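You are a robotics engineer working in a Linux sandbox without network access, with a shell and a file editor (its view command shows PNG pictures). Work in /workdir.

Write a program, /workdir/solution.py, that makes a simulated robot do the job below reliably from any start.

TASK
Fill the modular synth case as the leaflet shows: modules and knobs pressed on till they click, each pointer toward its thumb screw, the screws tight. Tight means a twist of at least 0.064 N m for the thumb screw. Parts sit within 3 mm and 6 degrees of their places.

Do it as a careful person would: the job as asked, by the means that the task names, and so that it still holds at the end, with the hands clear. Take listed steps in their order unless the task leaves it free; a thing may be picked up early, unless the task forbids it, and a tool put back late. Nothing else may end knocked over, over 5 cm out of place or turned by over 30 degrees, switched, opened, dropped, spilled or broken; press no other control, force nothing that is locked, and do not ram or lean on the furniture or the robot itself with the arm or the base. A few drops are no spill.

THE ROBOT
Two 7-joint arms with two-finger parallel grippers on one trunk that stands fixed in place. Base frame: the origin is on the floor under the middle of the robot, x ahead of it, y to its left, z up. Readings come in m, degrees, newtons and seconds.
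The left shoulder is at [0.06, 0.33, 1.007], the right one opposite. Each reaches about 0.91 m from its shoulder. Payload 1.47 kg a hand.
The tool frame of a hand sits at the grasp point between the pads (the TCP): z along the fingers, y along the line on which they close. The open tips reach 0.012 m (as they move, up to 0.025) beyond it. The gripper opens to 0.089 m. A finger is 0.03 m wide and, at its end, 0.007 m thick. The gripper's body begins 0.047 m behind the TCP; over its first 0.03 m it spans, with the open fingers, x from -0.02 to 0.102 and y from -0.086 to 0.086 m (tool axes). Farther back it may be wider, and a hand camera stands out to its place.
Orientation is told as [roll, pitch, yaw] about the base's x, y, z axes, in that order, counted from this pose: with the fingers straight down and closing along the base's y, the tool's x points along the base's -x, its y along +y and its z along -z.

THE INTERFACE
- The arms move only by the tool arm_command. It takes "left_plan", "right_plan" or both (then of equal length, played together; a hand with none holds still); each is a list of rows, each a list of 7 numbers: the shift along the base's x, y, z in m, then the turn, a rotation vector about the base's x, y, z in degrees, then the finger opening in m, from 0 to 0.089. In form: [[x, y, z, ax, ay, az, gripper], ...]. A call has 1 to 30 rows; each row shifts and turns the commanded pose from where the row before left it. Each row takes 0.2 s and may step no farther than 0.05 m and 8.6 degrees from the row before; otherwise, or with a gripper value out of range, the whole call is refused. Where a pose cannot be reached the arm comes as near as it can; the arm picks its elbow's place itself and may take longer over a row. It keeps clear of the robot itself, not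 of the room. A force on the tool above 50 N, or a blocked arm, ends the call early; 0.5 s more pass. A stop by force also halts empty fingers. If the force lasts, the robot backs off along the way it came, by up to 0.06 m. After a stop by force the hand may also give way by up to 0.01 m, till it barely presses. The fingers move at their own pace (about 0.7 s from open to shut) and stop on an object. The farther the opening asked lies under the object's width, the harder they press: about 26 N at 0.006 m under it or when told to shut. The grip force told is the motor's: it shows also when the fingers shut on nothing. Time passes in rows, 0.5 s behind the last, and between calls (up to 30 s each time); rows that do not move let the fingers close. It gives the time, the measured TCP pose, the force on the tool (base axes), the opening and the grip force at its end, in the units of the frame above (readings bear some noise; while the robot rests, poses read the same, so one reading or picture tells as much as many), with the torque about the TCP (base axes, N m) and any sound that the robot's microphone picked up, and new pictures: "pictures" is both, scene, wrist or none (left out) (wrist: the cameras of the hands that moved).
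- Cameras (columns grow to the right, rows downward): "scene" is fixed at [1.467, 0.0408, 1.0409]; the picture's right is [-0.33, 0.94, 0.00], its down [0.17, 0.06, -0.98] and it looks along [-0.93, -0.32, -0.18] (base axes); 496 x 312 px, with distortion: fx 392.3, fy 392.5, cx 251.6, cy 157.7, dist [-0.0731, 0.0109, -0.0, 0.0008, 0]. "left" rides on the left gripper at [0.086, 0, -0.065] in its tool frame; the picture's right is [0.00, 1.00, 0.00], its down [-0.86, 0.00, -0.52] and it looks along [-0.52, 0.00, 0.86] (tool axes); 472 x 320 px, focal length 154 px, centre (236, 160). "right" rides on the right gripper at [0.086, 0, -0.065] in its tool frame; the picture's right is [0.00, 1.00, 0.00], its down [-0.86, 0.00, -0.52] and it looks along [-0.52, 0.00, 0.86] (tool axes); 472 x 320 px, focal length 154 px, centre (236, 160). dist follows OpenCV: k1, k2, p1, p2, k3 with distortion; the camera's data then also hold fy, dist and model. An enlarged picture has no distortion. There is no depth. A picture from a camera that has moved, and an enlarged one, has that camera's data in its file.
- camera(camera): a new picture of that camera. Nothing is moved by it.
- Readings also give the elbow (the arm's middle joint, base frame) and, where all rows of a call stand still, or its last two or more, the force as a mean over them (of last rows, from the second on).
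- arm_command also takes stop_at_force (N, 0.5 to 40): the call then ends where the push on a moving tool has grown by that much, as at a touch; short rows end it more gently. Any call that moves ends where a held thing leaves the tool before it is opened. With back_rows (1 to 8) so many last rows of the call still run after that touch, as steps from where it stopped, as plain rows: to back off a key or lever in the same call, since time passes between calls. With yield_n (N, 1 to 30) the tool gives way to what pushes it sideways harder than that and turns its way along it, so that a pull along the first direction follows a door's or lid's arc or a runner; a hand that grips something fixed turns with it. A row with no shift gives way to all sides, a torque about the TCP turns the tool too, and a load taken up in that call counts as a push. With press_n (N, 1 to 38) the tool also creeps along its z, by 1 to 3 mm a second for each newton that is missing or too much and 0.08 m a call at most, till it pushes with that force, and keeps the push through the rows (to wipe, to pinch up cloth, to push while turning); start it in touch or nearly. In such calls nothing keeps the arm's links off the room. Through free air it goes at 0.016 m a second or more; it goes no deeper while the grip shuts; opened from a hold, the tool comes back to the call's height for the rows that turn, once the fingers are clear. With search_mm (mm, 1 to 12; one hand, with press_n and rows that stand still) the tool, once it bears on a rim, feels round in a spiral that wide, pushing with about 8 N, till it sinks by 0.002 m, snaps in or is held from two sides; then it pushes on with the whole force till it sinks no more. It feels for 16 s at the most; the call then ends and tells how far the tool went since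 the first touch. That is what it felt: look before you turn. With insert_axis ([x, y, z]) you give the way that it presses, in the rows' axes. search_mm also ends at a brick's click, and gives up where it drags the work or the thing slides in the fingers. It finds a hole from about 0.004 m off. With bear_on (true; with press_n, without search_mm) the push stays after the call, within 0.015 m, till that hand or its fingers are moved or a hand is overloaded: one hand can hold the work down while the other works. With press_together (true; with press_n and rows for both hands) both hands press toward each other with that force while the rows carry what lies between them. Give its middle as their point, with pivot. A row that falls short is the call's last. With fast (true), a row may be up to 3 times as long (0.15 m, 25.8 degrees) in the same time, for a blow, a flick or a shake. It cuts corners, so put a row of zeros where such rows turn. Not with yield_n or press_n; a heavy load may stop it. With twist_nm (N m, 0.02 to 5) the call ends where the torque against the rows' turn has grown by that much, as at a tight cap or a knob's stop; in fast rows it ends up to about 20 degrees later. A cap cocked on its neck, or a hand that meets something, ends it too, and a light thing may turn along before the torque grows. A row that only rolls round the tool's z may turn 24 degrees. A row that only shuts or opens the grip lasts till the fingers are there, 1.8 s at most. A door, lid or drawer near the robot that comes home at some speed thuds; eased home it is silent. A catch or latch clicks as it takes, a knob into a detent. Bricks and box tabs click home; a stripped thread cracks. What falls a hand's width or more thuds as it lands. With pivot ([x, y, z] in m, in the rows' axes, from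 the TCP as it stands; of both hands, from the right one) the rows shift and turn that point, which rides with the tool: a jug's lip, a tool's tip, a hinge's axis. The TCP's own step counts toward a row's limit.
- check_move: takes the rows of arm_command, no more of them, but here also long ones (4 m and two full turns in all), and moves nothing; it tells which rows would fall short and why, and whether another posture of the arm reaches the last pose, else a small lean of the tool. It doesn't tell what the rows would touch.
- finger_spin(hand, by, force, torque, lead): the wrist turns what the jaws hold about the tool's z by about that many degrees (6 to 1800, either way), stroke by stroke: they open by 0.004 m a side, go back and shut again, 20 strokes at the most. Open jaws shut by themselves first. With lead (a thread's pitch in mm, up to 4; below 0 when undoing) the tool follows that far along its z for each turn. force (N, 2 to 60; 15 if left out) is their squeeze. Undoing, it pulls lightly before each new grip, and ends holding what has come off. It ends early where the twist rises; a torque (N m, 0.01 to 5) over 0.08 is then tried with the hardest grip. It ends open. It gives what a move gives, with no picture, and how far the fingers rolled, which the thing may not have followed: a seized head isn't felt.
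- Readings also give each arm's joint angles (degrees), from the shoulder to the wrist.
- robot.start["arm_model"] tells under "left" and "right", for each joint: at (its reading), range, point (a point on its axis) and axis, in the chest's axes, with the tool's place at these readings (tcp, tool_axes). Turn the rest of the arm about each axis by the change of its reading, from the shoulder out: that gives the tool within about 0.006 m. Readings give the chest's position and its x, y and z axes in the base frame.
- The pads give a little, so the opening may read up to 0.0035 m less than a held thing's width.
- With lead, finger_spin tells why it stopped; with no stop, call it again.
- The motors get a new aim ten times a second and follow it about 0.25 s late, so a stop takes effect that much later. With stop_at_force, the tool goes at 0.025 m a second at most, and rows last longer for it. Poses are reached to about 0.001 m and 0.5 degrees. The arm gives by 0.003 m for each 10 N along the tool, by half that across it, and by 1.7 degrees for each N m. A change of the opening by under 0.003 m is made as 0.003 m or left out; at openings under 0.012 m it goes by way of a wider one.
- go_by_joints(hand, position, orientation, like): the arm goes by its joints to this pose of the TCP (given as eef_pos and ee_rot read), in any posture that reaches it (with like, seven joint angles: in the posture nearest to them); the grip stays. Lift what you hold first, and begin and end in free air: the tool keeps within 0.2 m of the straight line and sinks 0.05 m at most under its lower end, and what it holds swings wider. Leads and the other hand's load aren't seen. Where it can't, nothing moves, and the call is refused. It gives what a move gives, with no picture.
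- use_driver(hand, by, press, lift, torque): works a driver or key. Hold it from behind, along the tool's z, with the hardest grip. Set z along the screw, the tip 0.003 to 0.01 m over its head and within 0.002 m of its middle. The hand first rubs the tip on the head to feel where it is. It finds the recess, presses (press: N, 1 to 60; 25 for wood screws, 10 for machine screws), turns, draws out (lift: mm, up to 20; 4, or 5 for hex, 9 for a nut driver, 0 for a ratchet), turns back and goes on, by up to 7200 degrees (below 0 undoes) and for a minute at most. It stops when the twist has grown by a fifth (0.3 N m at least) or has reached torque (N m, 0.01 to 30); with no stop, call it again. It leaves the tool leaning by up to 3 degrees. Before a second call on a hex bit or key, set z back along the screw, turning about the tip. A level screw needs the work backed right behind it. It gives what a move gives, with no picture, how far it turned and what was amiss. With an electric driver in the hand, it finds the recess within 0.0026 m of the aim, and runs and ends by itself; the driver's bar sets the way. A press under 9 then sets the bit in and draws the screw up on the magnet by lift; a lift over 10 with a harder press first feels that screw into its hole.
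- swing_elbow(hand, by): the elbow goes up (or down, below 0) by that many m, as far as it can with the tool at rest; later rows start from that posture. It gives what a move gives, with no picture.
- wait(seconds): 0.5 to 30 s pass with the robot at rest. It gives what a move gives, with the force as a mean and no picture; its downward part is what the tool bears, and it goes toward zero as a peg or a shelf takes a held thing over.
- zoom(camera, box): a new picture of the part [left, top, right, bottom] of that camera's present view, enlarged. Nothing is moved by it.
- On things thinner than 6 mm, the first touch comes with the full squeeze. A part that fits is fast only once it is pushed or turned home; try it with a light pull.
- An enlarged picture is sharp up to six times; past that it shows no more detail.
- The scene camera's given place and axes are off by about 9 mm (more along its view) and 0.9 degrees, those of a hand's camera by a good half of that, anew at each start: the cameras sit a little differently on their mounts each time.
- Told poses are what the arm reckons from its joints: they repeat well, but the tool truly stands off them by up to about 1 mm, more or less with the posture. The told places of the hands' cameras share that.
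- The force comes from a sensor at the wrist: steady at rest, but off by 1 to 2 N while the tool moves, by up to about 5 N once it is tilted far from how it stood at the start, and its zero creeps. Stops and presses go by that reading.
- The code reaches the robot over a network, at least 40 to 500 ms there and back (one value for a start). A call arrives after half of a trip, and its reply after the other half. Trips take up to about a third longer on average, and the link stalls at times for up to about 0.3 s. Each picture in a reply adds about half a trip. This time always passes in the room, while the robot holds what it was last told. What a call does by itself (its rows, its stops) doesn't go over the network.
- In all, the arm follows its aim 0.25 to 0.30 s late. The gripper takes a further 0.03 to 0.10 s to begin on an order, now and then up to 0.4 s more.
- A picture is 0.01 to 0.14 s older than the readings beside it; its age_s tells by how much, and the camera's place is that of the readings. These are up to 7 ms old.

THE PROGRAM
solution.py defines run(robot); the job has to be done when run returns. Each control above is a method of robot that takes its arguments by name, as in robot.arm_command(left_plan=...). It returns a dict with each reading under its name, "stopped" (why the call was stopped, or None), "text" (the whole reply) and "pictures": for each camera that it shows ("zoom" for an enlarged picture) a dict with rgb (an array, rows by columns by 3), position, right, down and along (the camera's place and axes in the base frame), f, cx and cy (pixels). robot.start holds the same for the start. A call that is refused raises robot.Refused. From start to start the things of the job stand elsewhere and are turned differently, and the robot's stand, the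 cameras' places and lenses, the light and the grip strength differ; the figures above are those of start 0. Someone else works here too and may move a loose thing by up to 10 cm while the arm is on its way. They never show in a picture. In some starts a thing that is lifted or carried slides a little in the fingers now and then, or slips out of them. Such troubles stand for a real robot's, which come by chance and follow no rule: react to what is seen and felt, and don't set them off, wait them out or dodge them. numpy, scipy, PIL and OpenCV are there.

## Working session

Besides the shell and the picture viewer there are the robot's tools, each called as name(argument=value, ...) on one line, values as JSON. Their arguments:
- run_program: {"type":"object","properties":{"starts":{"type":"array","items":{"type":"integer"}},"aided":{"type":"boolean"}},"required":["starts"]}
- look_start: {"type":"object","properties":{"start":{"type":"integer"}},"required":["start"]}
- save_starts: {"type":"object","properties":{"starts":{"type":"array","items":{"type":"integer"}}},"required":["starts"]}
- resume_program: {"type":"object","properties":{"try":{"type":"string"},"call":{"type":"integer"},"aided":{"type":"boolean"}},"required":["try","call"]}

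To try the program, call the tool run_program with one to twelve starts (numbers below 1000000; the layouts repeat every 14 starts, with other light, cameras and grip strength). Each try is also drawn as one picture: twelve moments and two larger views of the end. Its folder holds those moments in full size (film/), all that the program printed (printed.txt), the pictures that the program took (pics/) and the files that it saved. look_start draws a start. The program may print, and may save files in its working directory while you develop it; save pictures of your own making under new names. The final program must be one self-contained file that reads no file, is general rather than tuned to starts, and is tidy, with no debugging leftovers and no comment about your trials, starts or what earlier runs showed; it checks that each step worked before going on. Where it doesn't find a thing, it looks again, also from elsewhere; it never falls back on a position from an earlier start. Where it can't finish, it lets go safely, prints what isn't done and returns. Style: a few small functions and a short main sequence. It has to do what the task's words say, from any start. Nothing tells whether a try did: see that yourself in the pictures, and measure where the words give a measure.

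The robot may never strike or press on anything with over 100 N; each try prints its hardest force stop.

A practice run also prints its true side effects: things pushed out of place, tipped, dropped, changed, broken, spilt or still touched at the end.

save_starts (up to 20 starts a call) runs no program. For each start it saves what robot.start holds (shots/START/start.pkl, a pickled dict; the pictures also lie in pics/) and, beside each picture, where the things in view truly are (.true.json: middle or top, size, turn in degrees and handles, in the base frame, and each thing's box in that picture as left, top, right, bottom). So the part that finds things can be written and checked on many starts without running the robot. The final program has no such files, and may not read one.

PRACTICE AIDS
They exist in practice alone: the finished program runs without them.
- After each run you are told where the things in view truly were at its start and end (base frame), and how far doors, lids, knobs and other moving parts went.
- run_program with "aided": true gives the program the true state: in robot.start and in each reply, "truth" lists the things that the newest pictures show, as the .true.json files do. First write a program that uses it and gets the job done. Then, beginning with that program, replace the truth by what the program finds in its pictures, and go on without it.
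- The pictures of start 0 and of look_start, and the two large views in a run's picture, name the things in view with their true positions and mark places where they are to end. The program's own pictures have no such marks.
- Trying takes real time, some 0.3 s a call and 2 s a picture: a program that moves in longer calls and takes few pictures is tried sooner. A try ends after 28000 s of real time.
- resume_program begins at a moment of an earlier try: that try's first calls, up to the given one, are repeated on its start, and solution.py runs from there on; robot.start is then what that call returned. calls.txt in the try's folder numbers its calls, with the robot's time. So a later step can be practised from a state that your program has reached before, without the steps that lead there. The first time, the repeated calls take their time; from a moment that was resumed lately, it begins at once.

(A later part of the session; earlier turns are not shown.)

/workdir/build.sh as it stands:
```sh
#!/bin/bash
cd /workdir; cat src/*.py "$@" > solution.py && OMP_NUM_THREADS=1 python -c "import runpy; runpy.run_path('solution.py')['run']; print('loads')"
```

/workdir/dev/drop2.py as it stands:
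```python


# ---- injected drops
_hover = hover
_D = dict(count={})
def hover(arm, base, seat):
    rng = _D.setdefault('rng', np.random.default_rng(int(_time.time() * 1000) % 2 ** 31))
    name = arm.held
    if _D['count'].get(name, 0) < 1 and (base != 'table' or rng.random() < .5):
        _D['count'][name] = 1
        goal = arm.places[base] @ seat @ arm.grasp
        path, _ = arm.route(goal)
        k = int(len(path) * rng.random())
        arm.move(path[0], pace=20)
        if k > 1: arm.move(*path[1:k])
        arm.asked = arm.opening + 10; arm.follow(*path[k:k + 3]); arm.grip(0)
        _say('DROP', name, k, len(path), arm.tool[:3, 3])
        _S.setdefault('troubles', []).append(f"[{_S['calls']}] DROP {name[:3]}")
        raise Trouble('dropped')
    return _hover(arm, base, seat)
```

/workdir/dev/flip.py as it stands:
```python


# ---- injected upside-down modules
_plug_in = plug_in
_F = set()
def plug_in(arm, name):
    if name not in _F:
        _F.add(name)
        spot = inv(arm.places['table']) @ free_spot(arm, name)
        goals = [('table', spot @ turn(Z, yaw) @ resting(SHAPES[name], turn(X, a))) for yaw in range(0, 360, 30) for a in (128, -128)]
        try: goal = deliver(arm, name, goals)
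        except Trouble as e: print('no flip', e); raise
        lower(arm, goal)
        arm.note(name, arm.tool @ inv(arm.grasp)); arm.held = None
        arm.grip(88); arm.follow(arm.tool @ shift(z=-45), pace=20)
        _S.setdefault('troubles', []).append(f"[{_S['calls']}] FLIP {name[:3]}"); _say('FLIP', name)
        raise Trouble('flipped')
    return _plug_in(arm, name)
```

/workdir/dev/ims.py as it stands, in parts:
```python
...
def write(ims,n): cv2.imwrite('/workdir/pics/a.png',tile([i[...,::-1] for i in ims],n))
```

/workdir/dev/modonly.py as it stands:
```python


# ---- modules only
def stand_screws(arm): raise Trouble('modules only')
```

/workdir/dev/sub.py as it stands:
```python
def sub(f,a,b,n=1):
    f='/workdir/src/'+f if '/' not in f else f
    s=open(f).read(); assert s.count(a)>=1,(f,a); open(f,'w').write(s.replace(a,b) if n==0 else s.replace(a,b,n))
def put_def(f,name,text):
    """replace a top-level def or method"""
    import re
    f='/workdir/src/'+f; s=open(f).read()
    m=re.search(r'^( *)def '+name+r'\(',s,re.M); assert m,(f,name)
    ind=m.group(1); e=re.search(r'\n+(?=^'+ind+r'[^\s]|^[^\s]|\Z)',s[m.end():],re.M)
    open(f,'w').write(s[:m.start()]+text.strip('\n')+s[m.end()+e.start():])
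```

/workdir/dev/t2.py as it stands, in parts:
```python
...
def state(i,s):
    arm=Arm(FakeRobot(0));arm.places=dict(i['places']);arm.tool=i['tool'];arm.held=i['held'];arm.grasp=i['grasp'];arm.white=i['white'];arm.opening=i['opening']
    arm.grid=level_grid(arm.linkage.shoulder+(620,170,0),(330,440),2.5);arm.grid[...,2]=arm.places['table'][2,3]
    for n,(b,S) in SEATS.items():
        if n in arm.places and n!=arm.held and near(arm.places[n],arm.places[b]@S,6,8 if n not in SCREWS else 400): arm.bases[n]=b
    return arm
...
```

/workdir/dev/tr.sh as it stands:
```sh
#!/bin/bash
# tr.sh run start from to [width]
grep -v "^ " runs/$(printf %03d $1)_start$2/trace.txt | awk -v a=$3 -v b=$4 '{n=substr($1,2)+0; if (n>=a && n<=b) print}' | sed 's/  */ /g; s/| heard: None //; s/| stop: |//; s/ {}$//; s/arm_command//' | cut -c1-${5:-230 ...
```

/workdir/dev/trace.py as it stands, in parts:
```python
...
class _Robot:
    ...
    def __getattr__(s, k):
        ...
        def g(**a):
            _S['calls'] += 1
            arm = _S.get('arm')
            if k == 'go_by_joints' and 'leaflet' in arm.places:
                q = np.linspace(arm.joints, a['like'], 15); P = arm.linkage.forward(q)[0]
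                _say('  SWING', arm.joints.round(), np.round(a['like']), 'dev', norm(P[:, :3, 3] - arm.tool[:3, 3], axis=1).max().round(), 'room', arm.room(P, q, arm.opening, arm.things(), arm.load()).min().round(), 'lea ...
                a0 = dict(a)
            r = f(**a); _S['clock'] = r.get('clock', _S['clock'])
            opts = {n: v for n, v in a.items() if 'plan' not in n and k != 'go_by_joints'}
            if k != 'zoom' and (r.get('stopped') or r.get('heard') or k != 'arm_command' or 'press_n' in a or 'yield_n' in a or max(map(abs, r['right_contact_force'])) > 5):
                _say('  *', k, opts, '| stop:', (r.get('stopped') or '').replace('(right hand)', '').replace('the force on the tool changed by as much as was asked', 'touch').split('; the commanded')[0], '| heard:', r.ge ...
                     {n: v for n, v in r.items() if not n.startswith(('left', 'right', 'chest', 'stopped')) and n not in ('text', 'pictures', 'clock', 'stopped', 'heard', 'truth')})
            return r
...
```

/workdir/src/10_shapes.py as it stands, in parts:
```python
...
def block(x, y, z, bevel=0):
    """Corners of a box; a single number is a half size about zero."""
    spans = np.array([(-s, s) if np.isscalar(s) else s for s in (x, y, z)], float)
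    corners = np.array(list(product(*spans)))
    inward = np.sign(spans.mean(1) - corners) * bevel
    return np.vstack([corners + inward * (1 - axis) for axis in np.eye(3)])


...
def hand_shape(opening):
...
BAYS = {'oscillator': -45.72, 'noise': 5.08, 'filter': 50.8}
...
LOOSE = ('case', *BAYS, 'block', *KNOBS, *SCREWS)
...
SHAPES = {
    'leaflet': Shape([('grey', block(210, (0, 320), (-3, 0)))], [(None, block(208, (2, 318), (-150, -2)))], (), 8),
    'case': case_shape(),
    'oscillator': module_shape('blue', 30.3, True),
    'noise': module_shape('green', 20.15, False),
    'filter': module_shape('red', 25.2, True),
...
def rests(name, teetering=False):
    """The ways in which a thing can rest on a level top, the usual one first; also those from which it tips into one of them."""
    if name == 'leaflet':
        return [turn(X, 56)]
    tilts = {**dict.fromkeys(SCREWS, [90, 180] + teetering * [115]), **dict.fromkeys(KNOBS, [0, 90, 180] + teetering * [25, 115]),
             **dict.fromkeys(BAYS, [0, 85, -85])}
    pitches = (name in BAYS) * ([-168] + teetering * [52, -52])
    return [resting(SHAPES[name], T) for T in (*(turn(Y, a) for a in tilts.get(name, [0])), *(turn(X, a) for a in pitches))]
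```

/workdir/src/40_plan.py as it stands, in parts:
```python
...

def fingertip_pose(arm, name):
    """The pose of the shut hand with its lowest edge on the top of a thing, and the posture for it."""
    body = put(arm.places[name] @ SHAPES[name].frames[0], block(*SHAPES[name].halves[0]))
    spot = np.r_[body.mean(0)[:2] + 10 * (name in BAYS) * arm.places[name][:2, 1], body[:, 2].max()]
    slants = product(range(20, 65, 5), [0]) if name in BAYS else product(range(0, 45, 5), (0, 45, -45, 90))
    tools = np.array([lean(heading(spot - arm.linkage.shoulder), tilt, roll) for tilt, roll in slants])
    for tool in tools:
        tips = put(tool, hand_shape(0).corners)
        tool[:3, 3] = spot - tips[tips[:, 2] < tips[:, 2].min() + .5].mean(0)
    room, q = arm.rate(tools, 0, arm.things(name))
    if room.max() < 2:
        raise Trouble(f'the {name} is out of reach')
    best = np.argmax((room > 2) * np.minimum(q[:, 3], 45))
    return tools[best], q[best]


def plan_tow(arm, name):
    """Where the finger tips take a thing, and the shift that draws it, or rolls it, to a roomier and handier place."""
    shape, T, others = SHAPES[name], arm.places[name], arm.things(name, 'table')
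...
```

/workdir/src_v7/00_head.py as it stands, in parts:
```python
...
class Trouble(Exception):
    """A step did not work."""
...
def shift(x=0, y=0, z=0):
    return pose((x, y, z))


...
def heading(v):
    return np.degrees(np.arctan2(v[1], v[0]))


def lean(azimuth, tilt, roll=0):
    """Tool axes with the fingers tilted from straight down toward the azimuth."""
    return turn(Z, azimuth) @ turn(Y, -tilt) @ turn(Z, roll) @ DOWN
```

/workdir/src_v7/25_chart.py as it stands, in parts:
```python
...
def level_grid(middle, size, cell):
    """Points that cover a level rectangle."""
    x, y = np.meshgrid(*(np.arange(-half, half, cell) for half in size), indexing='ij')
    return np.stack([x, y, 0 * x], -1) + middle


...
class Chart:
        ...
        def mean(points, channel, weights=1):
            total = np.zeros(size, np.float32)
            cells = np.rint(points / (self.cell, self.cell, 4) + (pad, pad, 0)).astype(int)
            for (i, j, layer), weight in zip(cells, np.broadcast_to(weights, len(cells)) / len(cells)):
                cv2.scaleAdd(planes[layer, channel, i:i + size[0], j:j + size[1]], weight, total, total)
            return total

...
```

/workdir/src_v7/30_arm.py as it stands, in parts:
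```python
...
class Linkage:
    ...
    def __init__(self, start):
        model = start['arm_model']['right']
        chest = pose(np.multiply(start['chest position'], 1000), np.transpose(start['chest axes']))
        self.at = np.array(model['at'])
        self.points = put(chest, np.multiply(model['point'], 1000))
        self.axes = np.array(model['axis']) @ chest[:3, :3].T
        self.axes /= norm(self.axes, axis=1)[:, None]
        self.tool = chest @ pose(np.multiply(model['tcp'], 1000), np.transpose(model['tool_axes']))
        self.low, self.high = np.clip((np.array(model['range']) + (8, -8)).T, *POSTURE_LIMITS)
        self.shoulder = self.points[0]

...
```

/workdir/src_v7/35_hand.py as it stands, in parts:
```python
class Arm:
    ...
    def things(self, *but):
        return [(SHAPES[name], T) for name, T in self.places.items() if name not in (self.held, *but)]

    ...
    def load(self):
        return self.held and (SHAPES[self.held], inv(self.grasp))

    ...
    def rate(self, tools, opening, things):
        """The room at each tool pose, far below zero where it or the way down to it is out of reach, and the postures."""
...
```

```bash
cd /workdir/dev && python - <<'E'
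from sub import *
put_def('40_plan.py','fingertip_pose','''
def fingertip_pose(arm, name):
    """The pose of the shut hand with its lowest edge on the top of a thing, as near the middle as it reaches, and the posture for it."""
    body = put(arm.places[name] @ SHAPES[name].frames[0], block(*SHAPES[name].halves[0]))
    middle = body.mean(0) + 10 * (name in BAYS) * arm.places[name][:3, 1]
    corner = body[norm((body - arm.linkage.shoulder)[:, :2], axis=1).argmin()]
    slants = product(range(20, 65, 5), [0]) if name in BAYS else product(range(0, 45, 5), (0, 45, -45, 90))
    tools = np.array([lean(heading(middle - arm.linkage.shoulder), tilt, roll) for tilt, roll in slants])
    for spot in np.linspace(middle, corner, 4 if name in BAYS else 1):
        for tool in tools:
            tips = hand_shape(0).corners @ tool[:3, :3].T
            tool[:3, 3] = np.r_[spot[:2], body[:, 2].max()] - tips[tips[:, 2] < tips[:, 2].min() + .5].mean(0)
        room, q = arm.rate(tools, 0, arm.things(name))
        if room.max() > 2:
            best = np.argmax((room > 2) * np.minimum(q[:, 3], 45))
            return tools[best], q[best]
    raise Trouble(f'the {name} is out of reach')
''')
sub('10_shapes.py',"pitches = (name in BAYS) * ([-168] + teetering * [52, -52])","pitches = (name in BAYS) * ([-166 if name == 'noise' else -171] + teetering * [52, -52])")
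E
cd .. && ./build.sh && cd dev && cat > t32.py <<'E'
from t2 import *
I=ims(37,300);a=I[max(I)];arm=state(a,0);arm.held=None
arm.bench = ConvexHull(np.vstack([put(arm.places[name], SHAPES[name].corners) for name in LOOSE])[:, :2]).equations
T0=arm.places['noise']
for dx in (0,5,10,15):
  arm.places['noise']=shift(dx)@T0
  try: tool,way=plan_tow(arm,'noise');print(dx,put(inv(arm.places['noise'])@tool,(-14,0,23)).round(),np.degrees(np.arccos(-tool[2,2])).round(),way.round())
  except Trouble as e: print(dx,e)
E
OMP_NUM_THREADS=1 python t32.py; cd ..; ./build.sh dev/modonly.py dev/trace.py dev/flip.py
```

```text
loads
0 [11. 34. 31.] 60.0 [-46. -46.   0.]
5 [17. 45. 31.] 60.0 [-52. -30.   0.]
10 [17. 45. 31.] 60.0 [-56. -32.   0.]
15 the noise is out of reach
loads
```

run_program(starts=[300])

```text
start 300: the program ran to its end; ended at 1039 s after 534 calls; force stops 0; side effects: none; picture: runs/038_start300/film.png
truly, at the start (base frame, m): modular synth case middle [0.748, -0.2, 0.752], turned -168.0 degrees; oscillator module middle [0.553, -0.169, 0.756], turned 177.0 degrees; noise module middle [0.929, -0.27, 0.756], turned 180.0 degrees; filter module middle [0.491, 0.006, 0.756], turned 157.0 degrees; thumb screw middle [0.532, -0.349, 0.738], turned -129.0 degrees; thumb screw middle [0.578, -0.329, 0.738], turned 161.0 degrees; thumb screw middle [0.718, -0.078, 0.738], turned -29.0 degrees; blue knob middle [0.703, -0.348, 0.738], turned -123.0 degrees; red knob middle [0.419, -0.259, 0.738], turned 69.0 degrees; modular synth leaflet middle [0.69, -0.484, 0.863], turned 180.0 degrees; screw block middle [0.525, -0.272, 0.738], turned 180.0 degrees
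truly, at the end (base frame, m): modular synth case middle [0.748, -0.2, 0.752], turned -168.0 degrees; oscillator module middle [0.792, -0.191, 0.765], turned -168.0 degrees; noise module middle [0.743, -0.201, 0.764], turned -168.0 degrees; filter module middle [0.698, -0.21, 0.764], turned -168.0 degrees; thumb screw middle [0.532, -0.349, 0.738], turned -129.0 degrees; thumb screw middle [0.578, -0.329, 0.738], turned 161.0 degrees; thumb screw middle [0.718, -0.078, 0.738], turned -29.0 degrees; blue knob middle [0.703, -0.348, 0.738], turned -123.0 degrees; red knob middle [0.419, -0.259, 0.738], turned 69.0 degrees; screw block middle [0.525, -0.272, 0.738], turned 180.0 degrees; modular synth leaflet middle [0.69, -0.484, 0.863], turned 180.0 degrees
Stopped, as modules only. Not done: screw 1, screw 2, screw 3, blue knob, red knob
{'oscillator': [-0.0, -0.0, 0.3], 'noise': [-0.3, 0.0, 0.0], 'filter': [-0.1, 0.1, 0.2]}
troubles: ['[97] FLIP osc', '[118] the oscillator is no longer where it was', '[271] FLIP noi', '[440] FLIP fil'] clock 1038.6 calls 534
```

```bash
cd /workdir/dev && cat > mkresume.py <<'E'
# mkresume.py run start fit  -> resume.py, which restores the state of that fit
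from t2 import *
import pickle,base64
run,s,n=map(int,sys.argv[1:4])
I=ims(run,s);a=I[n if n>0 else max(I)];arm=state(a,0)
st=pickle.load(open('/workdir/shots/0/start.pkl','rb'))
st={k:st[k] for k in ('arm_model','chest position','chest axes','pictures')};st['pictures']={'right':{k:(v if k!='rgb' else None) for k,v in st['pictures']['right'].items()}}
blob=dict(st=st,places=arm.places,bases=arm.bases,white=arm.white,mount=inv(a['tool'])@a['camera'])
open('resume.py','w').write(f'''

import base64 as _b64
_B = _pickle.loads(_b64.b64decode({base64.b64encode(pickle.dumps(blob))!r}))
def park(arm): pass
def get_ready(arm):
    arm.places, arm.bases, arm.white, arm.mount = _B['places'], _B['bases'], _B['white'], _B['mount']
    arm.fast = set(arm.bases)
    arm.grid = level_grid(arm.linkage.shoulder + (620, 170, 0), (330, 440), 2.5); arm.grid[..., 2] = arm.places['table'][2, 3]
    arm.bench = ConvexHull(np.vstack([put(arm.places[name], SHAPES[name].corners) for name in LOOSE])[:, :2]).equations
_run2 = run
def run(robot):
    print('start has', [k for k in _B['st'] if k in robot.start])
    if 'right' not in robot.start.get('pictures', {{}}): robot.start['pictures'] = robot.camera(camera='right')['pictures']
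    for k in _B['st']: robot.start.setdefault(k, _B['st'][k])
    _run2(robot)
''')
E
OMP_NUM_THREADS=1 python mkresume.py 37 300 0; cd ..; sed -n 228,231p runs/037_start300/calls.txt; ./build.sh dev/modonly.py dev/trace.py dev/resume.py
```

```text
228 484.1 s arm_command
229 486.1 s arm_command
230 486.4 s zoom
231 489.1 s arm_command
loads
```

resume_program(try="runs/037_start300", call=232)

```text
start 300: the program ran to its end; ended at 693 s after 104 calls; force stops 0; side effects: none; picture: runs/039_start300/film.png
truly, at the start (base frame, m): modular synth case middle [0.748, -0.2, 0.752], turned -168.0 degrees; oscillator module middle [0.553, -0.169, 0.756], turned 177.0 degrees; noise module middle [0.929, -0.27, 0.756], turned 180.0 degrees; filter module middle [0.491, 0.006, 0.756], turned 157.0 degrees; thumb screw middle [0.532, -0.349, 0.738], turned -129.0 degrees; thumb screw middle [0.578, -0.329, 0.738], turned 161.0 degrees; thumb screw middle [0.718, -0.078, 0.738], turned -29.0 degrees; blue knob middle [0.703, -0.348, 0.738], turned -123.0 degrees; red knob middle [0.419, -0.259, 0.738], turned 69.0 degrees; modular synth leaflet middle [0.69, -0.484, 0.863], turned 180.0 degrees; screw block middle [0.525, -0.272, 0.738], turned 180.0 degrees
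truly, at the end (base frame, m): modular synth case middle [0.748, -0.2, 0.752], turned -168.0 degrees; oscillator module middle [0.793, -0.19, 0.764], turned -169.0 degrees; noise module middle [0.743, -0.201, 0.764], turned -168.0 degrees; filter module middle [0.698, -0.21, 0.764], turned -168.0 degrees; thumb screw middle [0.532, -0.349, 0.738], turned -129.0 degrees; thumb screw middle [0.578, -0.329, 0.738], turned 161.0 degrees; thumb screw middle [0.718, -0.078, 0.738], turned -29.0 degrees; blue knob middle [0.703, -0.348, 0.738], turned -123.0 degrees; red knob middle [0.419, -0.259, 0.738], turned 69.0 degrees; screw block middle [0.525, -0.273, 0.738], turned 180.0 degrees; modular synth leaflet middle [0.69, -0.484, 0.863], turned 180.0 degrees
start has ['arm_model', 'chest position', 'chest axes', 'pictures']
Stopped, as modules only. Not done: screw 1, screw 2, screw 3, blue knob, red knob
{'oscillator': [-0.0, 0.1, -0.3], 'noise': [-0.2, -0.1, 0.1], 'filter': [0.3, 0.1, 0.1]}
troubles: None clock 692.5 calls 103
```

```bash
cd /workdir && dev/tr.sh 39 300 0 45 130 | grep "fit\|plan\|tow" | head -8; ./build.sh dev/modonly.py dev/trace.py dev/drop2.py
```

```text
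[3 t495] fit 1 case 0.97 [ 748. -198.8 751.1] d [-0.2 -0.4 -0.3 -0. -0. 0.1]
[5 t499] fit 2 oscillator 0.96 [ 792.8 -189.5 762.9] d [-0. 0.1 -0.2 0. -0. -0.3]
[7 t501] fit 3 case 0.97 [ 747.9 -198.9 751.1] d [-0.1 -0.1 -0. 0. -0. -0. ]
[10 t507] fit 4 noise 0.88 [ 950.6 -190.9 754.3] d [-0.7 -0. -0.5 0. -0. -0. ]
[10 t507] plan noise none
[10 t507] tow noise q [ 8. 57. 1. 61. -2. 32. 1.]
[25 t543] fit 5 noise 0.90 [ 913.7 -236.3 754.4] d [ -9.4 -17.8 0.1 0. -0. -10.2]
[25 t543] plan noise w12 c0.23 t50@-11 > t50@12 case [ 729.3 -182.3 800.4] True 0.1s
loads
```

run_program(starts=[400,401,402,403,404,405,406,407,408,409,410,413])

```text
start 400: the program ran to its end; ended at 751 s after 410 calls; force stops 0; side effects: none; picture: runs/040_start400/film.png
truly, at the start (base frame, m): modular synth case middle [0.726, -0.079, 0.752], turned 77.0 degrees; oscillator module middle [0.583, -0.073, 0.756], turned 176.0 degrees; noise module middle [0.87, -0.296, 0.75], turned 112.0 degrees; filter module middle [0.458, -0.156, 0.756], turned 170.0 degrees; thumb screw middle [0.556, 0.036, 0.738], turned 178.0 degrees; thumb screw middle [0.632, -0.282, 0.738], turned -8.0 degrees; thumb screw middle [0.761, -0.349, 0.738], turned -48.0 degrees; blue knob middle [0.726, -0.268, 0.738], turned 171.0 degrees; red knob middle [0.626, -0.339, 0.738], turned 124.0 degrees; screw block middle [0.525, -0.272, 0.738], turned 180.0 degrees; modular synth leaflet middle [0.7, -0.484, 0.863], turned 180.0 degrees
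truly, at the end (base frame, m): modular synth case middle [0.739, -0.092, 0.752], turned 85.0 degrees; oscillator module middle [0.735, -0.138, 0.765], turned 86.0 degrees; noise module middle [0.739, -0.087, 0.765], turned 85.0 degrees; filter module middle [0.743, -0.041, 0.764], turned 86.0 degrees; thumb screw middle [0.556, 0.036, 0.738], turned 178.0 degrees; thumb screw middle [0.632, -0.282, 0.738], turned -8.0 degrees; thumb screw middle [0.761, -0.349, 0.738], turned -48.0 degrees; blue knob middle [0.726, -0.268, 0.738], turned 171.0 degrees; red knob middle [0.626, -0.339, 0.738], turned 124.0 degrees; screw block middle [0.525, -0.272, 0.738], turned 180.0 degrees; modular synth leaflet middle [0.7, -0.484, 0.863], turned 180.0 degrees
Stopped, as modules only. Not done: screw 1, screw 2, screw 3, blue knob, red knob
{'oscillator': [0.2, 0.0, -0.1], 'noise': [0.0, 0.9, -0.1], 'filter': [0.2, 0.5, 0.6]}
troubles: ['[82] DROP osc', '[82] dropped', '[153] DROP noi', '[153] dropped', '[162] the hand did not get to its place', '[166] the hand did not get to its place', '[325] DROP fil', '[325] dropped'] clock 751.0 calls 410

start 401: the program ran to its end; ended at 1365 s after 685 calls; force stops 0; side effects: none; picture: runs/040_start401/film.png
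truly, at the start (base frame, m): modular synth case middle [0.738, -0.286, 0.752], turned 180.0 degrees; oscillator module middle [0.566, -0.255, 0.756], turned -180.0 degrees; noise module middle [0.919, -0.25, 0.75], turned 6.0 degrees; filter module middle [0.493, -0.234, 0.756], turned -179.0 degrees; thumb screw middle [0.731, -0.411, 0.738], turned 6.0 degrees; thumb screw middle [0.664, -0.411, 0.738], turned -109.0 degrees; thumb screw middle [0.536, -0.44, 0.738], turned -113.0 degrees; blue knob middle [0.615, -0.442, 0.738], turned 61.0 degrees; red knob middle [0.698, -0.061, 0.738], turned -40.0 degrees; screw block middle [0.525, -0.372, 0.738], turned 180.0 degrees; modular synth leaflet middle [0.688, -0.578, 0.863], turned 178.0 degrees
truly, at the end (base frame, m): modular synth case middle [0.738, -0.287, 0.752], turned 180.0 degrees; oscillator module middle [0.784, -0.287, 0.765], turned 180.0 degrees; noise module middle [0.897, -0.378, 0.75], turned 5.0 degrees; filter module middle [0.493, -0.234, 0.756], turned -179.0 degrees; thumb screw middle [0.731, -0.411, 0.738], turned 6.0 degrees; thumb screw middle [0.664, -0.411, 0.738], turned -109.0 degrees; thumb screw middle [0.536, -0.44, 0.738], turned -113.0 degrees; blue knob middle [0.615, -0.442, 0.738], turned 61.0 degrees; red knob middle [0.698, -0.061, 0.738], turned -40.0 degrees; screw block middle [0.525, -0.372, 0.738], turned 180.0 degrees
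Stopped, as the noise was taken anew too often. Not done: noise, filter, screw 1, screw 2, screw 3, blue knob, red knob
{'oscillator': [0.2, 0.3, 0.0]}
troubles: ['[80] DROP osc', '[80] dropped', '[201] DROP noi', '[201] dropped', '[313] the noise was taken anew too often', '[330] the fingers missed the noise', '[418] the noise was taken anew too often', '[508] the noise was taken anew too often', '[596] the noise was taken anew too often', '[677] the noise was taken anew too often'] clock 1364.7 calls 685

start 402: the program ran to its end; ended at 524 s after 275 calls; force stops 0; side effects: none; picture: runs/040_start402/film.png
truly, at the start (base frame, m): modular synth case middle [0.748, -0.183, 0.752], turned -74.0 degrees; oscillator module middle [0.575, -0.165, 0.756], turned -164.0 degrees; noise module middle [0.911, -0.333, 0.756], turned -170.0 degrees; filter module middle [0.48, -0.261, 0.756], turned 175.0 degrees; thumb screw middle [0.784, -0.343, 0.738], turned -92.0 degrees; thumb screw middle [0.486, -0.443, 0.738], turned 58.0 degrees; thumb screw middle [0.416, -0.295, 0.738], turned 70.0 degrees; blue knob middle [0.436, -0.161, 0.738], turned -79.0 degrees; red knob middle [0.682, -0.382, 0.738], turned 86.0 degrees; screw block middle [0.525, -0.372, 0.738], turned 180.0 degrees; modular synth leaflet middle [0.69, -0.584, 0.863], turned 180.0 degrees
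truly, at the end (base frame, m): modular synth case middle [0.748, -0.184, 0.752], turned -74.0 degrees; oscillator module middle [0.735, -0.14, 0.764], turned -74.0 degrees; noise module middle [0.749, -0.188, 0.764], turned -74.0 degrees; filter module middle [0.762, -0.233, 0.764], turned -74.0 degrees; thumb screw middle [0.784, -0.343, 0.738], turned -92.0 degrees; thumb screw middle [0.486, -0.443, 0.738], turned 58.0 degrees; thumb screw middle [0.416, -0.295, 0.738], turned 70.0 degrees; blue knob middle [0.436, -0.161, 0.738], turned -79.0 degrees; red knob middle [0.682, -0.382, 0.738], turned 86.0 degrees; screw block middle [0.525, -0.372, 0.738], turned 180.0 degrees
Stopped, as modules only. Not done: screw 1, screw 2, screw 3, blue knob, red knob
{'oscillator': [-0.1, -0.0, -0.1], 'noise': [0.1, 0.2, 0.3], 'filter': [-0.4, 0.1, -0.2]}
troubles: ['[81] DROP osc', '[81] dropped', '[151] DROP noi', '[151] dropped', '[226] DROP fil', '[226] dropped'] clock 523.6 calls 275

start 403: the program ran to its end; ended at 595 s after 298 calls; force stops 0; side effects: none; picture: runs/040_start403/film.png
truly, at the start (base frame, m): modular synth case middle [0.687, -0.316, 0.752], turned 88.0 degrees; oscillator module middle [0.671, -0.089, 0.756], turned -177.0 degrees; noise module middle [0.882, -0.22, 0.75], turned 51.0 degrees; filter module middle [0.545, -0.163, 0.756], turned -179.0 degrees; thumb screw middle [0.432, -0.412, 0.738], turned 162.0 degrees; thumb screw middle [0.498, -0.425, 0.738], turned 116.0 degrees; thumb screw middle [0.552, -0.31, 0.738], turned -13.0 degrees; blue knob middle [0.545, -0.431, 0.738], turned -17.0 degrees; red knob middle [0.546, -0.272, 0.738], turned 171.0 degrees; screw block middle [0.525, -0.372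, 0.738], turned 180.0 degrees; modular synth leaflet middle [0.705, -0.57, 0.863], turned 178.0 degrees
truly, at the end (base frame, m): modular synth case middle [0.687, -0.316, 0.752], turned 88.0 degrees; oscillator module middle [0.685, -0.362, 0.765], turned 88.0 degrees; noise module middle [0.687, -0.311, 0.764], turned 89.0 degrees; filter module middle [0.688, -0.265, 0.765], turned 88.0 degrees; thumb screw middle [0.432, -0.412, 0.738], turned 162.0 degrees; thumb screw middle [0.498, -0.425, 0.738], turned 116.0 degrees; thumb screw middle [0.552, -0.31, 0.738], turned -13.0 degrees; blue knob middle [0.545, -0.431, 0.738], turned -17.0 degrees; red knob middle [0.546, -0.272, 0.738], turned 171.0 degrees; screw block middle [0.525, -0.372, 0.738], turned 180.0 degrees
Stopped, as modules only. Not done: screw 1, screw 2, screw 3, blue knob, red knob
{'oscillator': [0.1, -0.1, 0.1], 'noise': [0.3, 0.1, 0.5], 'filter': [0.0, 0.4, 0.0]}
troubles: ['[81] DROP osc', '[81] dropped', '[150] DROP noi', '[150] dropped', '[248] DROP fil', '[248] dropped'] clock 594.9 calls 298

start 404: the program ran to its end; ended at 561 s after 333 calls; force stops 0; side effects: none; picture: runs/040_start404/film.png
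truly, at the start (base frame, m): modular synth case middle [0.806, 0.0, 0.752], turned -16.0 degrees; oscillator module middle [0.61, 0.059, 0.756], turned -5.0 degrees; noise module middle [0.758, -0.179, 0.75], turned -84.0 degrees; filter module middle [0.492, 0.069, 0.756], turned -27.0 degrees; thumb screw middle [0.619, -0.159, 0.738], turned -10.0 degrees; thumb screw middle [0.567, -0.109, 0.738], turned 11.0 degrees; thumb screw middle [0.633, -0.227, 0.738], turned -41.0 degrees; blue knob middle [0.431, -0.086, 0.738], turned 108.0 degrees; red knob middle [0.623, -0.094, 0.738], turned -123.0 degrees; modular synth leaflet middle [0.69, -0.384, 0.863], turned 180.0 degrees; screw block middle [0.525, -0.172, 0.738], turned 180.0 degrees
truly, at the end (base frame, m): modular synth case middle [0.804, -0.002, 0.752], turned -17.0 degrees; oscillator module middle [0.761, 0.011, 0.764], turned -17.0 degrees; noise module middle [0.809, -0.004, 0.764], turned -17.0 degrees; filter module middle [0.853, -0.017, 0.764], turned -17.0 degrees; thumb screw middle [0.619, -0.159, 0.738], turned -10.0 degrees; thumb screw middle [0.567, -0.109, 0.738], turned 11.0 degrees; thumb screw middle [0.633, -0.227, 0.738], turned -41.0 degrees; blue knob middle [0.431, -0.086, 0.738], turned 108.0 degrees; red knob middle [0.623, -0.094, 0.738], turned -123.0 degrees; screw block middle [0.525, -0.172, 0.738], turned 180.0 degrees; modular synth leaflet middle [0.69, -0.384, 0.863], turned 180.0 degrees
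Stopped, as modules only. Not done: screw 1, screw 2, screw 3, blue knob, red knob
{'oscillator': [0.4, -0.4, 0.0], 'noise': [0.2, -0.4, 0.8], 'filter': [0.4, -0.1, -0.3]}
troubles: ['[80] the oscillator is no longer where it was', '[116] DROP osc', '[116] dropped', '[194] DROP noi', '[194] dropped', '[271] DROP fil', '[271] dropped'] clock 561.1 calls 333

start 405: the program ran to its end; ended at 1211 s after 720 calls; force stops 0; side effects: none; picture: runs/040_start405/film.png
truly, at the start (base frame, m): modular synth case middle [0.754, -0.237, 0.752], turned 5.0 degrees; oscillator module middle [0.585, -0.052, 0.756], turned -159.0 degrees; noise module middle [0.928, -0.292, 0.756], turned 168.0 degrees; filter module middle [0.463, -0.048, 0.756], turned 172.0 degrees; thumb screw middle [0.589, -0.324, 0.738], turned -157.0 degrees; thumb screw middle [0.483, -0.346, 0.738], turned -39.0 degrees; thumb screw middle [0.702, -0.031, 0.738], turned 175.0 degrees; blue knob middle [0.733, -0.345, 0.738], turned -174.0 degrees; red knob middle [0.425, -0.405, 0.738], turned 32.0 degrees; modular synth leaflet middle [0.692, -0.475, 0.863], turned -180.0 degrees; screw block middle [0.525, -0.272, 0.738], turned 180.0 degrees
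truly, at the end (base frame, m): modular synth case middle [0.754, -0.237, 0.752], turned 5.0 degrees; oscillator module middle [0.709, -0.241, 0.765], turned 5.0 degrees; noise module middle [0.919, -0.29, 0.75], turned 176.0 degrees; filter module middle [0.463, -0.048, 0.756], turned 172.0 degrees; thumb screw middle [0.589, -0.324, 0.738], turned -157.0 degrees; thumb screw middle [0.483, -0.346, 0.738], turned -39.0 degrees; thumb screw middle [0.702, -0.031, 0.738], turned 175.0 degrees; blue knob middle [0.733, -0.345, 0.738], turned -174.0 degrees; red knob middle [0.425, -0.405, 0.738], turned 32.0 degrees; screw block middle [0.525, -0.272, 0.738], turned 180.0 degrees; modular synth leaflet middle [0.691, -0.478, 0.863], turned 179.0 degrees
Stopped, as the noise was taken anew too often. Not done: noise, filter, screw 1, screw 2, screw 3, blue knob, red knob
{'oscillator': [0.8, 0.1, -0.1]}
troubles: ['[86] DROP osc', '[86] dropped', '[150] DROP noi', '[150] dropped', '[271] the noise was taken anew too often', '[358] the noise was taken anew too often', '[448] the noise was taken anew too often', '[534] the noise was taken anew too often', '[621] the noise was taken anew too often', '[712] the noise was taken anew too often'] clock 1210.7 calls 720

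start 406: the program ran to its end; ended at 441 s after 260 calls; force stops 0; side effects: none; picture: runs/040_start406/film.png
truly, at the start (base frame, m): modular synth case middle [0.759, -0.198, 0.752], turned -63.0 degrees; oscillator module middle [0.588, -0.245, 0.756], turned -178.0 degrees; noise module middle [0.921, -0.282, 0.756], turned 174.0 degrees; filter module middle [0.479, -0.23, 0.756], turned -155.0 degrees; thumb screw middle [0.628, -0.421, 0.738], turned -29.0 degrees; thumb screw middle [0.679, -0.392, 0.738], turned 66.0 degrees; thumb screw middle [0.579, -0.42, 0.738], turned 106.0 degrees; blue knob middle [0.499, -0.453, 0.738], turned 6.0 degrees; red knob middle [0.422, -0.411, 0.738], turned -91.0 degrees; screw block middle [0.525, -0.372, 0.738], turned 180.0 degrees; modular synth leaflet middle [0.693, -0.582, 0.863], turned -180.0 degrees
truly, at the end (base frame, m): modular synth case middle [0.759, -0.198, 0.752], turned -63.0 degrees; oscillator module middle [0.738, -0.157, 0.764], turned -63.0 degrees; noise module middle [0.761, -0.202, 0.764], turned -63.0 degrees; filter module middle [0.782, -0.243, 0.764], turned -63.0 degrees; thumb screw middle [0.628, -0.421, 0.738], turned -29.0 degrees; thumb screw middle [0.679, -0.392, 0.738], turned 66.0 degrees; thumb screw middle [0.579, -0.42, 0.738], turned 106.0 degrees; blue knob middle [0.499, -0.453, 0.738], turned 6.0 degrees; red knob middle [0.422, -0.411, 0.738], turned -91.0 degrees; screw block middle [0.525, -0.372, 0.738], turned 180.0 degrees
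Stopped, as modules only. Not done: screw 1, screw 2, screw 3, blue knob, red knob
{'oscillator': [-0.1, -0.1, 0.3], 'noise': [-0.4, -0.1, -0.1], 'filter': [-0.3, 0.2, 0.3]}
troubles: ['[78] DROP osc', '[78] dropped', '[148] DROP noi', '[148] dropped', '[212] a move was stopped in row 3 : the held thing left the tool'] clock 441.2 calls 260

start 407: the program ran to its end; ended at 506 s after 262 calls; force stops 0; side effects: none; picture: runs/040_start407/film.png
truly, at the start (base frame, m): modular synth case middle [0.744, -0.173, 0.752], turned -169.0 degrees; oscillator module middle [0.559, -0.116, 0.756], turned -179.0 degrees; noise module middle [0.93, -0.301, 0.756], turned -180.0 degrees; filter module middle [0.486, -0.121, 0.756], turned -180.0 degrees; thumb screw middle [0.475, -0.331, 0.738], turned 64.0 degrees; thumb screw middle [0.589, -0.328, 0.738], turned -140.0 degrees; thumb screw middle [0.528, -0.02, 0.738], turned -18.0 degrees; blue knob middle [0.772, -0.345, 0.738], turned -62.0 degrees; red knob middle [0.708, -0.346, 0.738], turned 49.0 degrees; screw block middle [0.525, -0.272, 0.738], turned 180.0 degrees; modular synth leaflet middle [0.69, -0.484, 0.863], turned 180.0 degrees
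truly, at the end (base frame, m): modular synth case middle [0.744, -0.173, 0.752], turned -169.0 degrees; oscillator module middle [0.789, -0.165, 0.764], turned -169.0 degrees; noise module middle [0.739, -0.174, 0.764], turned -169.0 degrees; filter module middle [0.695, -0.182, 0.764], turned -169.0 degrees; thumb screw middle [0.475, -0.331, 0.738], turned 64.0 degrees; thumb screw middle [0.589, -0.328, 0.738], turned -140.0 degrees; thumb screw middle [0.528, -0.02, 0.738], turned -18.0 degrees; blue knob middle [0.772, -0.345, 0.738], turned -62.0 degrees; red knob middle [0.708, -0.346, 0.738], turned 49.0 degrees; screw block middle [0.525, -0.272, 0.738], turned 180.0 degrees; modular synth leaflet middle [0.69, -0.484, 0.863], turned 180.0 degrees
Stopped, as modules only. Not done: screw 1, screw 2, screw 3, blue knob, red knob
{'oscillator': [-0.1, 0.3, 0.5], 'noise': [-0.4, -0.1, -0.6], 'filter': [0.6, -0.1, 0.4]}
troubles: ['[82] DROP osc', '[82] dropped', '[148] DROP noi', '[148] dropped', '[209] DROP fil', '[209] dropped'] clock 505.5 calls 262

start 408: the program ran to its end; ended at 487 s after 281 calls; force stops 0; side effects: none; picture: runs/040_start408/film.png
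truly, at the start (base frame, m): modular synth case middle [0.776, -0.121, 0.752], turned -180.0 degrees; oscillator module middle [0.617, 0.033, 0.756], turned -167.0 degrees; noise module middle [0.74, -0.263, 0.75], turned 90.0 degrees; filter module middle [0.502, 0.093, 0.756], turned -146.0 degrees; thumb screw middle [0.502, -0.28, 0.738], turned 21.0 degrees; thumb screw middle [0.606, -0.133, 0.738], turned -29.0 degrees; thumb screw middle [0.44, -0.231, 0.738], turned 97.0 degrees; blue knob middle [0.608, -0.268, 0.738], turned 128.0 degrees; red knob middle [0.57, -0.082, 0.738], turned 95.0 degrees; screw block middle [0.525, -0.222, 0.738], turned 180.0 degrees; modular synth leaflet middle [0.708, -0.43, 0.863], turned 179.0 degrees
truly, at the end (base frame, m): modular synth case middle [0.88, -0.151, 0.752], turned -166.0 degrees; oscillator module middle [0.925, -0.14, 0.764], turned -166.0 degrees; noise module middle [0.661, 0.004, 0.75], turned 31.0 degrees; filter module middle [0.502, 0.093, 0.756], turned -146.0 degrees; thumb screw middle [0.502, -0.28, 0.738], turned 21.0 degrees; thumb screw middle [0.606, -0.133, 0.738], turned -29.0 degrees; thumb screw middle [0.44, -0.231, 0.738], turned 97.0 degrees; blue knob middle [0.608, -0.268, 0.738], turned 128.0 degrees; red knob middle [0.584, -0.098, 0.738], turned 70.0 degrees; screw block middle [0.525, -0.222, 0.738], turned 180.0 degrees; modular synth leaflet middle [0.708, -0.43, 0.863], turned 179.0 degrees
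Stopped, as the hand did not get to its place. Not done: noise, filter, screw 1, screw 2, screw 3, blue knob, red knob
{'oscillator': [-0.0, -0.3, 0.2]}
troubles: ['[84] DROP osc', '[84] dropped', '[142] DROP noi', '[142] dropped', '[240] the noise does not sit well in the fingers', '[251] the hand did not get to its place', '[255] the hand did not get to its place', '[259] the hand did not get to its place', '[263] the hand did not get to its place', '[267] the hand did not get to its place', '[271] the hand did not get to its place'] clock 486.9 calls 281

start 409: the program ran to its end; ended at 1247 s after 592 calls; force stops 0; side effects: none; picture: runs/040_start409/film.png
truly, at the start (base frame, m): modular synth case middle [0.741, -0.107, 0.752], turned 2.0 degrees; oscillator module middle [0.569, -0.068, 0.756], turned -177.0 degrees; noise module middle [0.71, -0.235, 0.75], turned 87.0 degrees; filter module middle [0.489, -0.065, 0.756], turned -176.0 degrees; thumb screw middle [0.832, -0.312, 0.738], turned -153.0 degrees; thumb screw middle [0.56, -0.341, 0.738], turned -165.0 degrees; thumb screw middle [0.471, -0.328, 0.738], turned -176.0 degrees; blue knob middle [0.441, -0.37, 0.738], turned 97.0 degrees; red knob middle [0.722, -0.298, 0.738], turned 63.0 degrees; screw block middle [0.525, -0.272, 0.738], turned 180.0 degrees; modular synth leaflet middle [0.69, -0.484, 0.863], turned 180.0 degrees
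truly, at the end (base frame, m): modular synth case middle [0.741, -0.107, 0.752], turned 2.0 degrees; oscillator module middle [0.595, -0.073, 0.785], turned 126.0 degrees; noise module middle [0.71, -0.235, 0.75], turned 87.0 degrees; filter module middle [0.489, -0.065, 0.756], turned -176.0 degrees; thumb screw middle [0.832, -0.312, 0.738], turned -153.0 degrees; thumb screw middle [0.56, -0.341, 0.738], turned -165.0 degrees; thumb screw middle [0.471, -0.328, 0.738], turned -176.0 degrees; blue knob middle [0.441, -0.37, 0.738], turned 97.0 degrees; red knob middle [0.722, -0.298, 0.738], turned 63.0 degrees; screw block middle [0.525, -0.272, 0.738], turned 180.0 degrees; modular synth leaflet middle [0.69, -0.484, 0.863], turned 180.0 degrees
Stopped, as the fingers missed the oscillator. Not done: oscillator, noise, filter, screw 1, screw 2, screw 3, blue knob, red knob
None
troubles: ['[84] DROP osc', '[84] dropped', '[171] the oscillator is no longer where it was', '[251] the oscillator was not found', '[339] the fingers missed the oscillator', '[417] the fingers missed the oscillator', '[501] the fingers missed the oscillator', '[584] the fingers missed the oscillator'] clock 1247.0 calls 592

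start 410: the program ran to its end; ended at 632 s after 371 calls; force stops 0; side effects: none; picture: runs/040_start410/film.png
truly, at the start (base frame, m): modular synth case middle [0.701, -0.111, 0.752], turned -88.0 degrees; oscillator module middle [0.571, -0.017, 0.756], turned -7.0 degrees; noise module middle [0.87, -0.128, 0.75], turned -143.0 degrees; filter module middle [0.455, -0.067, 0.756], turned -179.0 degrees; thumb screw middle [0.416, -0.309, 0.738], turned 3.0 degrees; thumb screw middle [0.444, -0.227, 0.738], turned 63.0 degrees; thumb screw middle [0.594, -0.159, 0.738], turned -13.0 degrees; blue knob middle [0.555, -0.234, 0.738], turned -62.0 degrees; red knob middle [0.601, -0.246, 0.738], turned -94.0 degrees; screw block middle [0.525, -0.172, 0.738], turned 180.0 degrees; modular synth leaflet middle [0.69, -0.384, 0.863], turned 180.0 degrees
truly, at the end (base frame, m): modular synth case middle [0.701, -0.111, 0.752], turned -88.0 degrees; oscillator module middle [0.699, -0.065, 0.764], turned -88.0 degrees; noise module middle [0.701, -0.116, 0.764], turned -87.0 degrees; filter module middle [0.703, -0.162, 0.764], turned -88.0 degrees; thumb screw middle [0.416, -0.309, 0.738], turned 3.0 degrees; thumb screw middle [0.444, -0.227, 0.738], turned 63.0 degrees; thumb screw middle [0.594, -0.159, 0.738], turned -13.0 degrees; blue knob middle [0.555, -0.234, 0.738], turned -62.0 degrees; red knob middle [0.601, -0.246, 0.738], turned -94.0 degrees; screw block middle [0.525, -0.172, 0.738], turned -180.0 degrees; modular synth leaflet middle [0.69, -0.384, 0.863], turned 180.0 degrees
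Stopped, as modules only. Not done: screw 1, screw 2, screw 3, blue knob, red knob
{'oscillator': [0.4, -0.0, -0.1], 'noise': [0.1, 0.3, 0.2], 'filter': [0.1, 0.5, -0.4]}
troubles: ['[92] DROP osc', '[92] dropped', '[222] DROP noi', '[222] dropped', '[307] DROP fil', '[307] dropped'] clock 632.2 calls 371

start 413: the program ran to its end; ended at 1193 s after 651 calls; force stops 0; side effects: none; picture: runs/040_start413/film.png
truly, at the start (base frame, m): modular synth case middle [0.77, -0.239, 0.752], turned -92.0 degrees; oscillator module middle [0.568, -0.139, 0.756], turned 3.0 degrees; noise module middle [0.906, -0.2, 0.75], turned -7.0 degrees; filter module middle [0.471, -0.165, 0.756], turned 165.0 degrees; thumb screw middle [0.478, -0.323, 0.738], turned 15.0 degrees; thumb screw middle [0.632, -0.186, 0.738], turned 101.0 degrees; thumb screw middle [0.69, -0.072, 0.738], turned 136.0 degrees; blue knob middle [0.521, -0.347, 0.738], turned 7.0 degrees; red knob middle [0.665, -0.142, 0.738], turned -16.0 degrees; modular synth leaflet middle [0.69, -0.484, 0.863], turned 180.0 degrees; screw block middle [0.525, -0.272, 0.738], turned 180.0 degrees
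truly, at the end (base frame, m): modular synth case middle [0.77, -0.239, 0.752], turned -92.0 degrees; oscillator module middle [0.771, -0.193, 0.764], turned -91.0 degrees; noise module middle [0.882, -0.267, 0.75], turned 14.0 degrees; filter module middle [0.471, -0.165, 0.756], turned 165.0 degrees; thumb screw middle [0.478, -0.323, 0.738], turned 15.0 degrees; thumb screw middle [0.632, -0.186, 0.738], turned 101.0 degrees; thumb screw middle [0.69, -0.072, 0.738], turned 136.0 degrees; blue knob middle [0.521, -0.347, 0.738], turned 7.0 degrees; red knob middle [0.665, -0.142, 0.738], turned -16.0 degrees; screw block middle [0.525, -0.272, 0.738], turned 180.0 degrees; modular synth leaflet middle [0.69, -0.484, 0.863], turned 180.0 degrees
Stopped, as the noise was taken anew too often. Not done: noise, filter, screw 1, screw 2, screw 3, blue knob, red knob
{'oscillator': [-0.3, -0.1, 0.6]}
troubles: ['[83] DROP osc', '[83] dropped', '[145] DROP noi', '[145] dropped', '[255] the noise was taken anew too often', '[331] the noise was taken anew too often', '[407] the noise was taken anew too often', '[486] the noise was taken anew too often', '[567] the noise was taken anew too often', '[643] the noise was taken anew too often'] clock 1192.5 calls 651
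```

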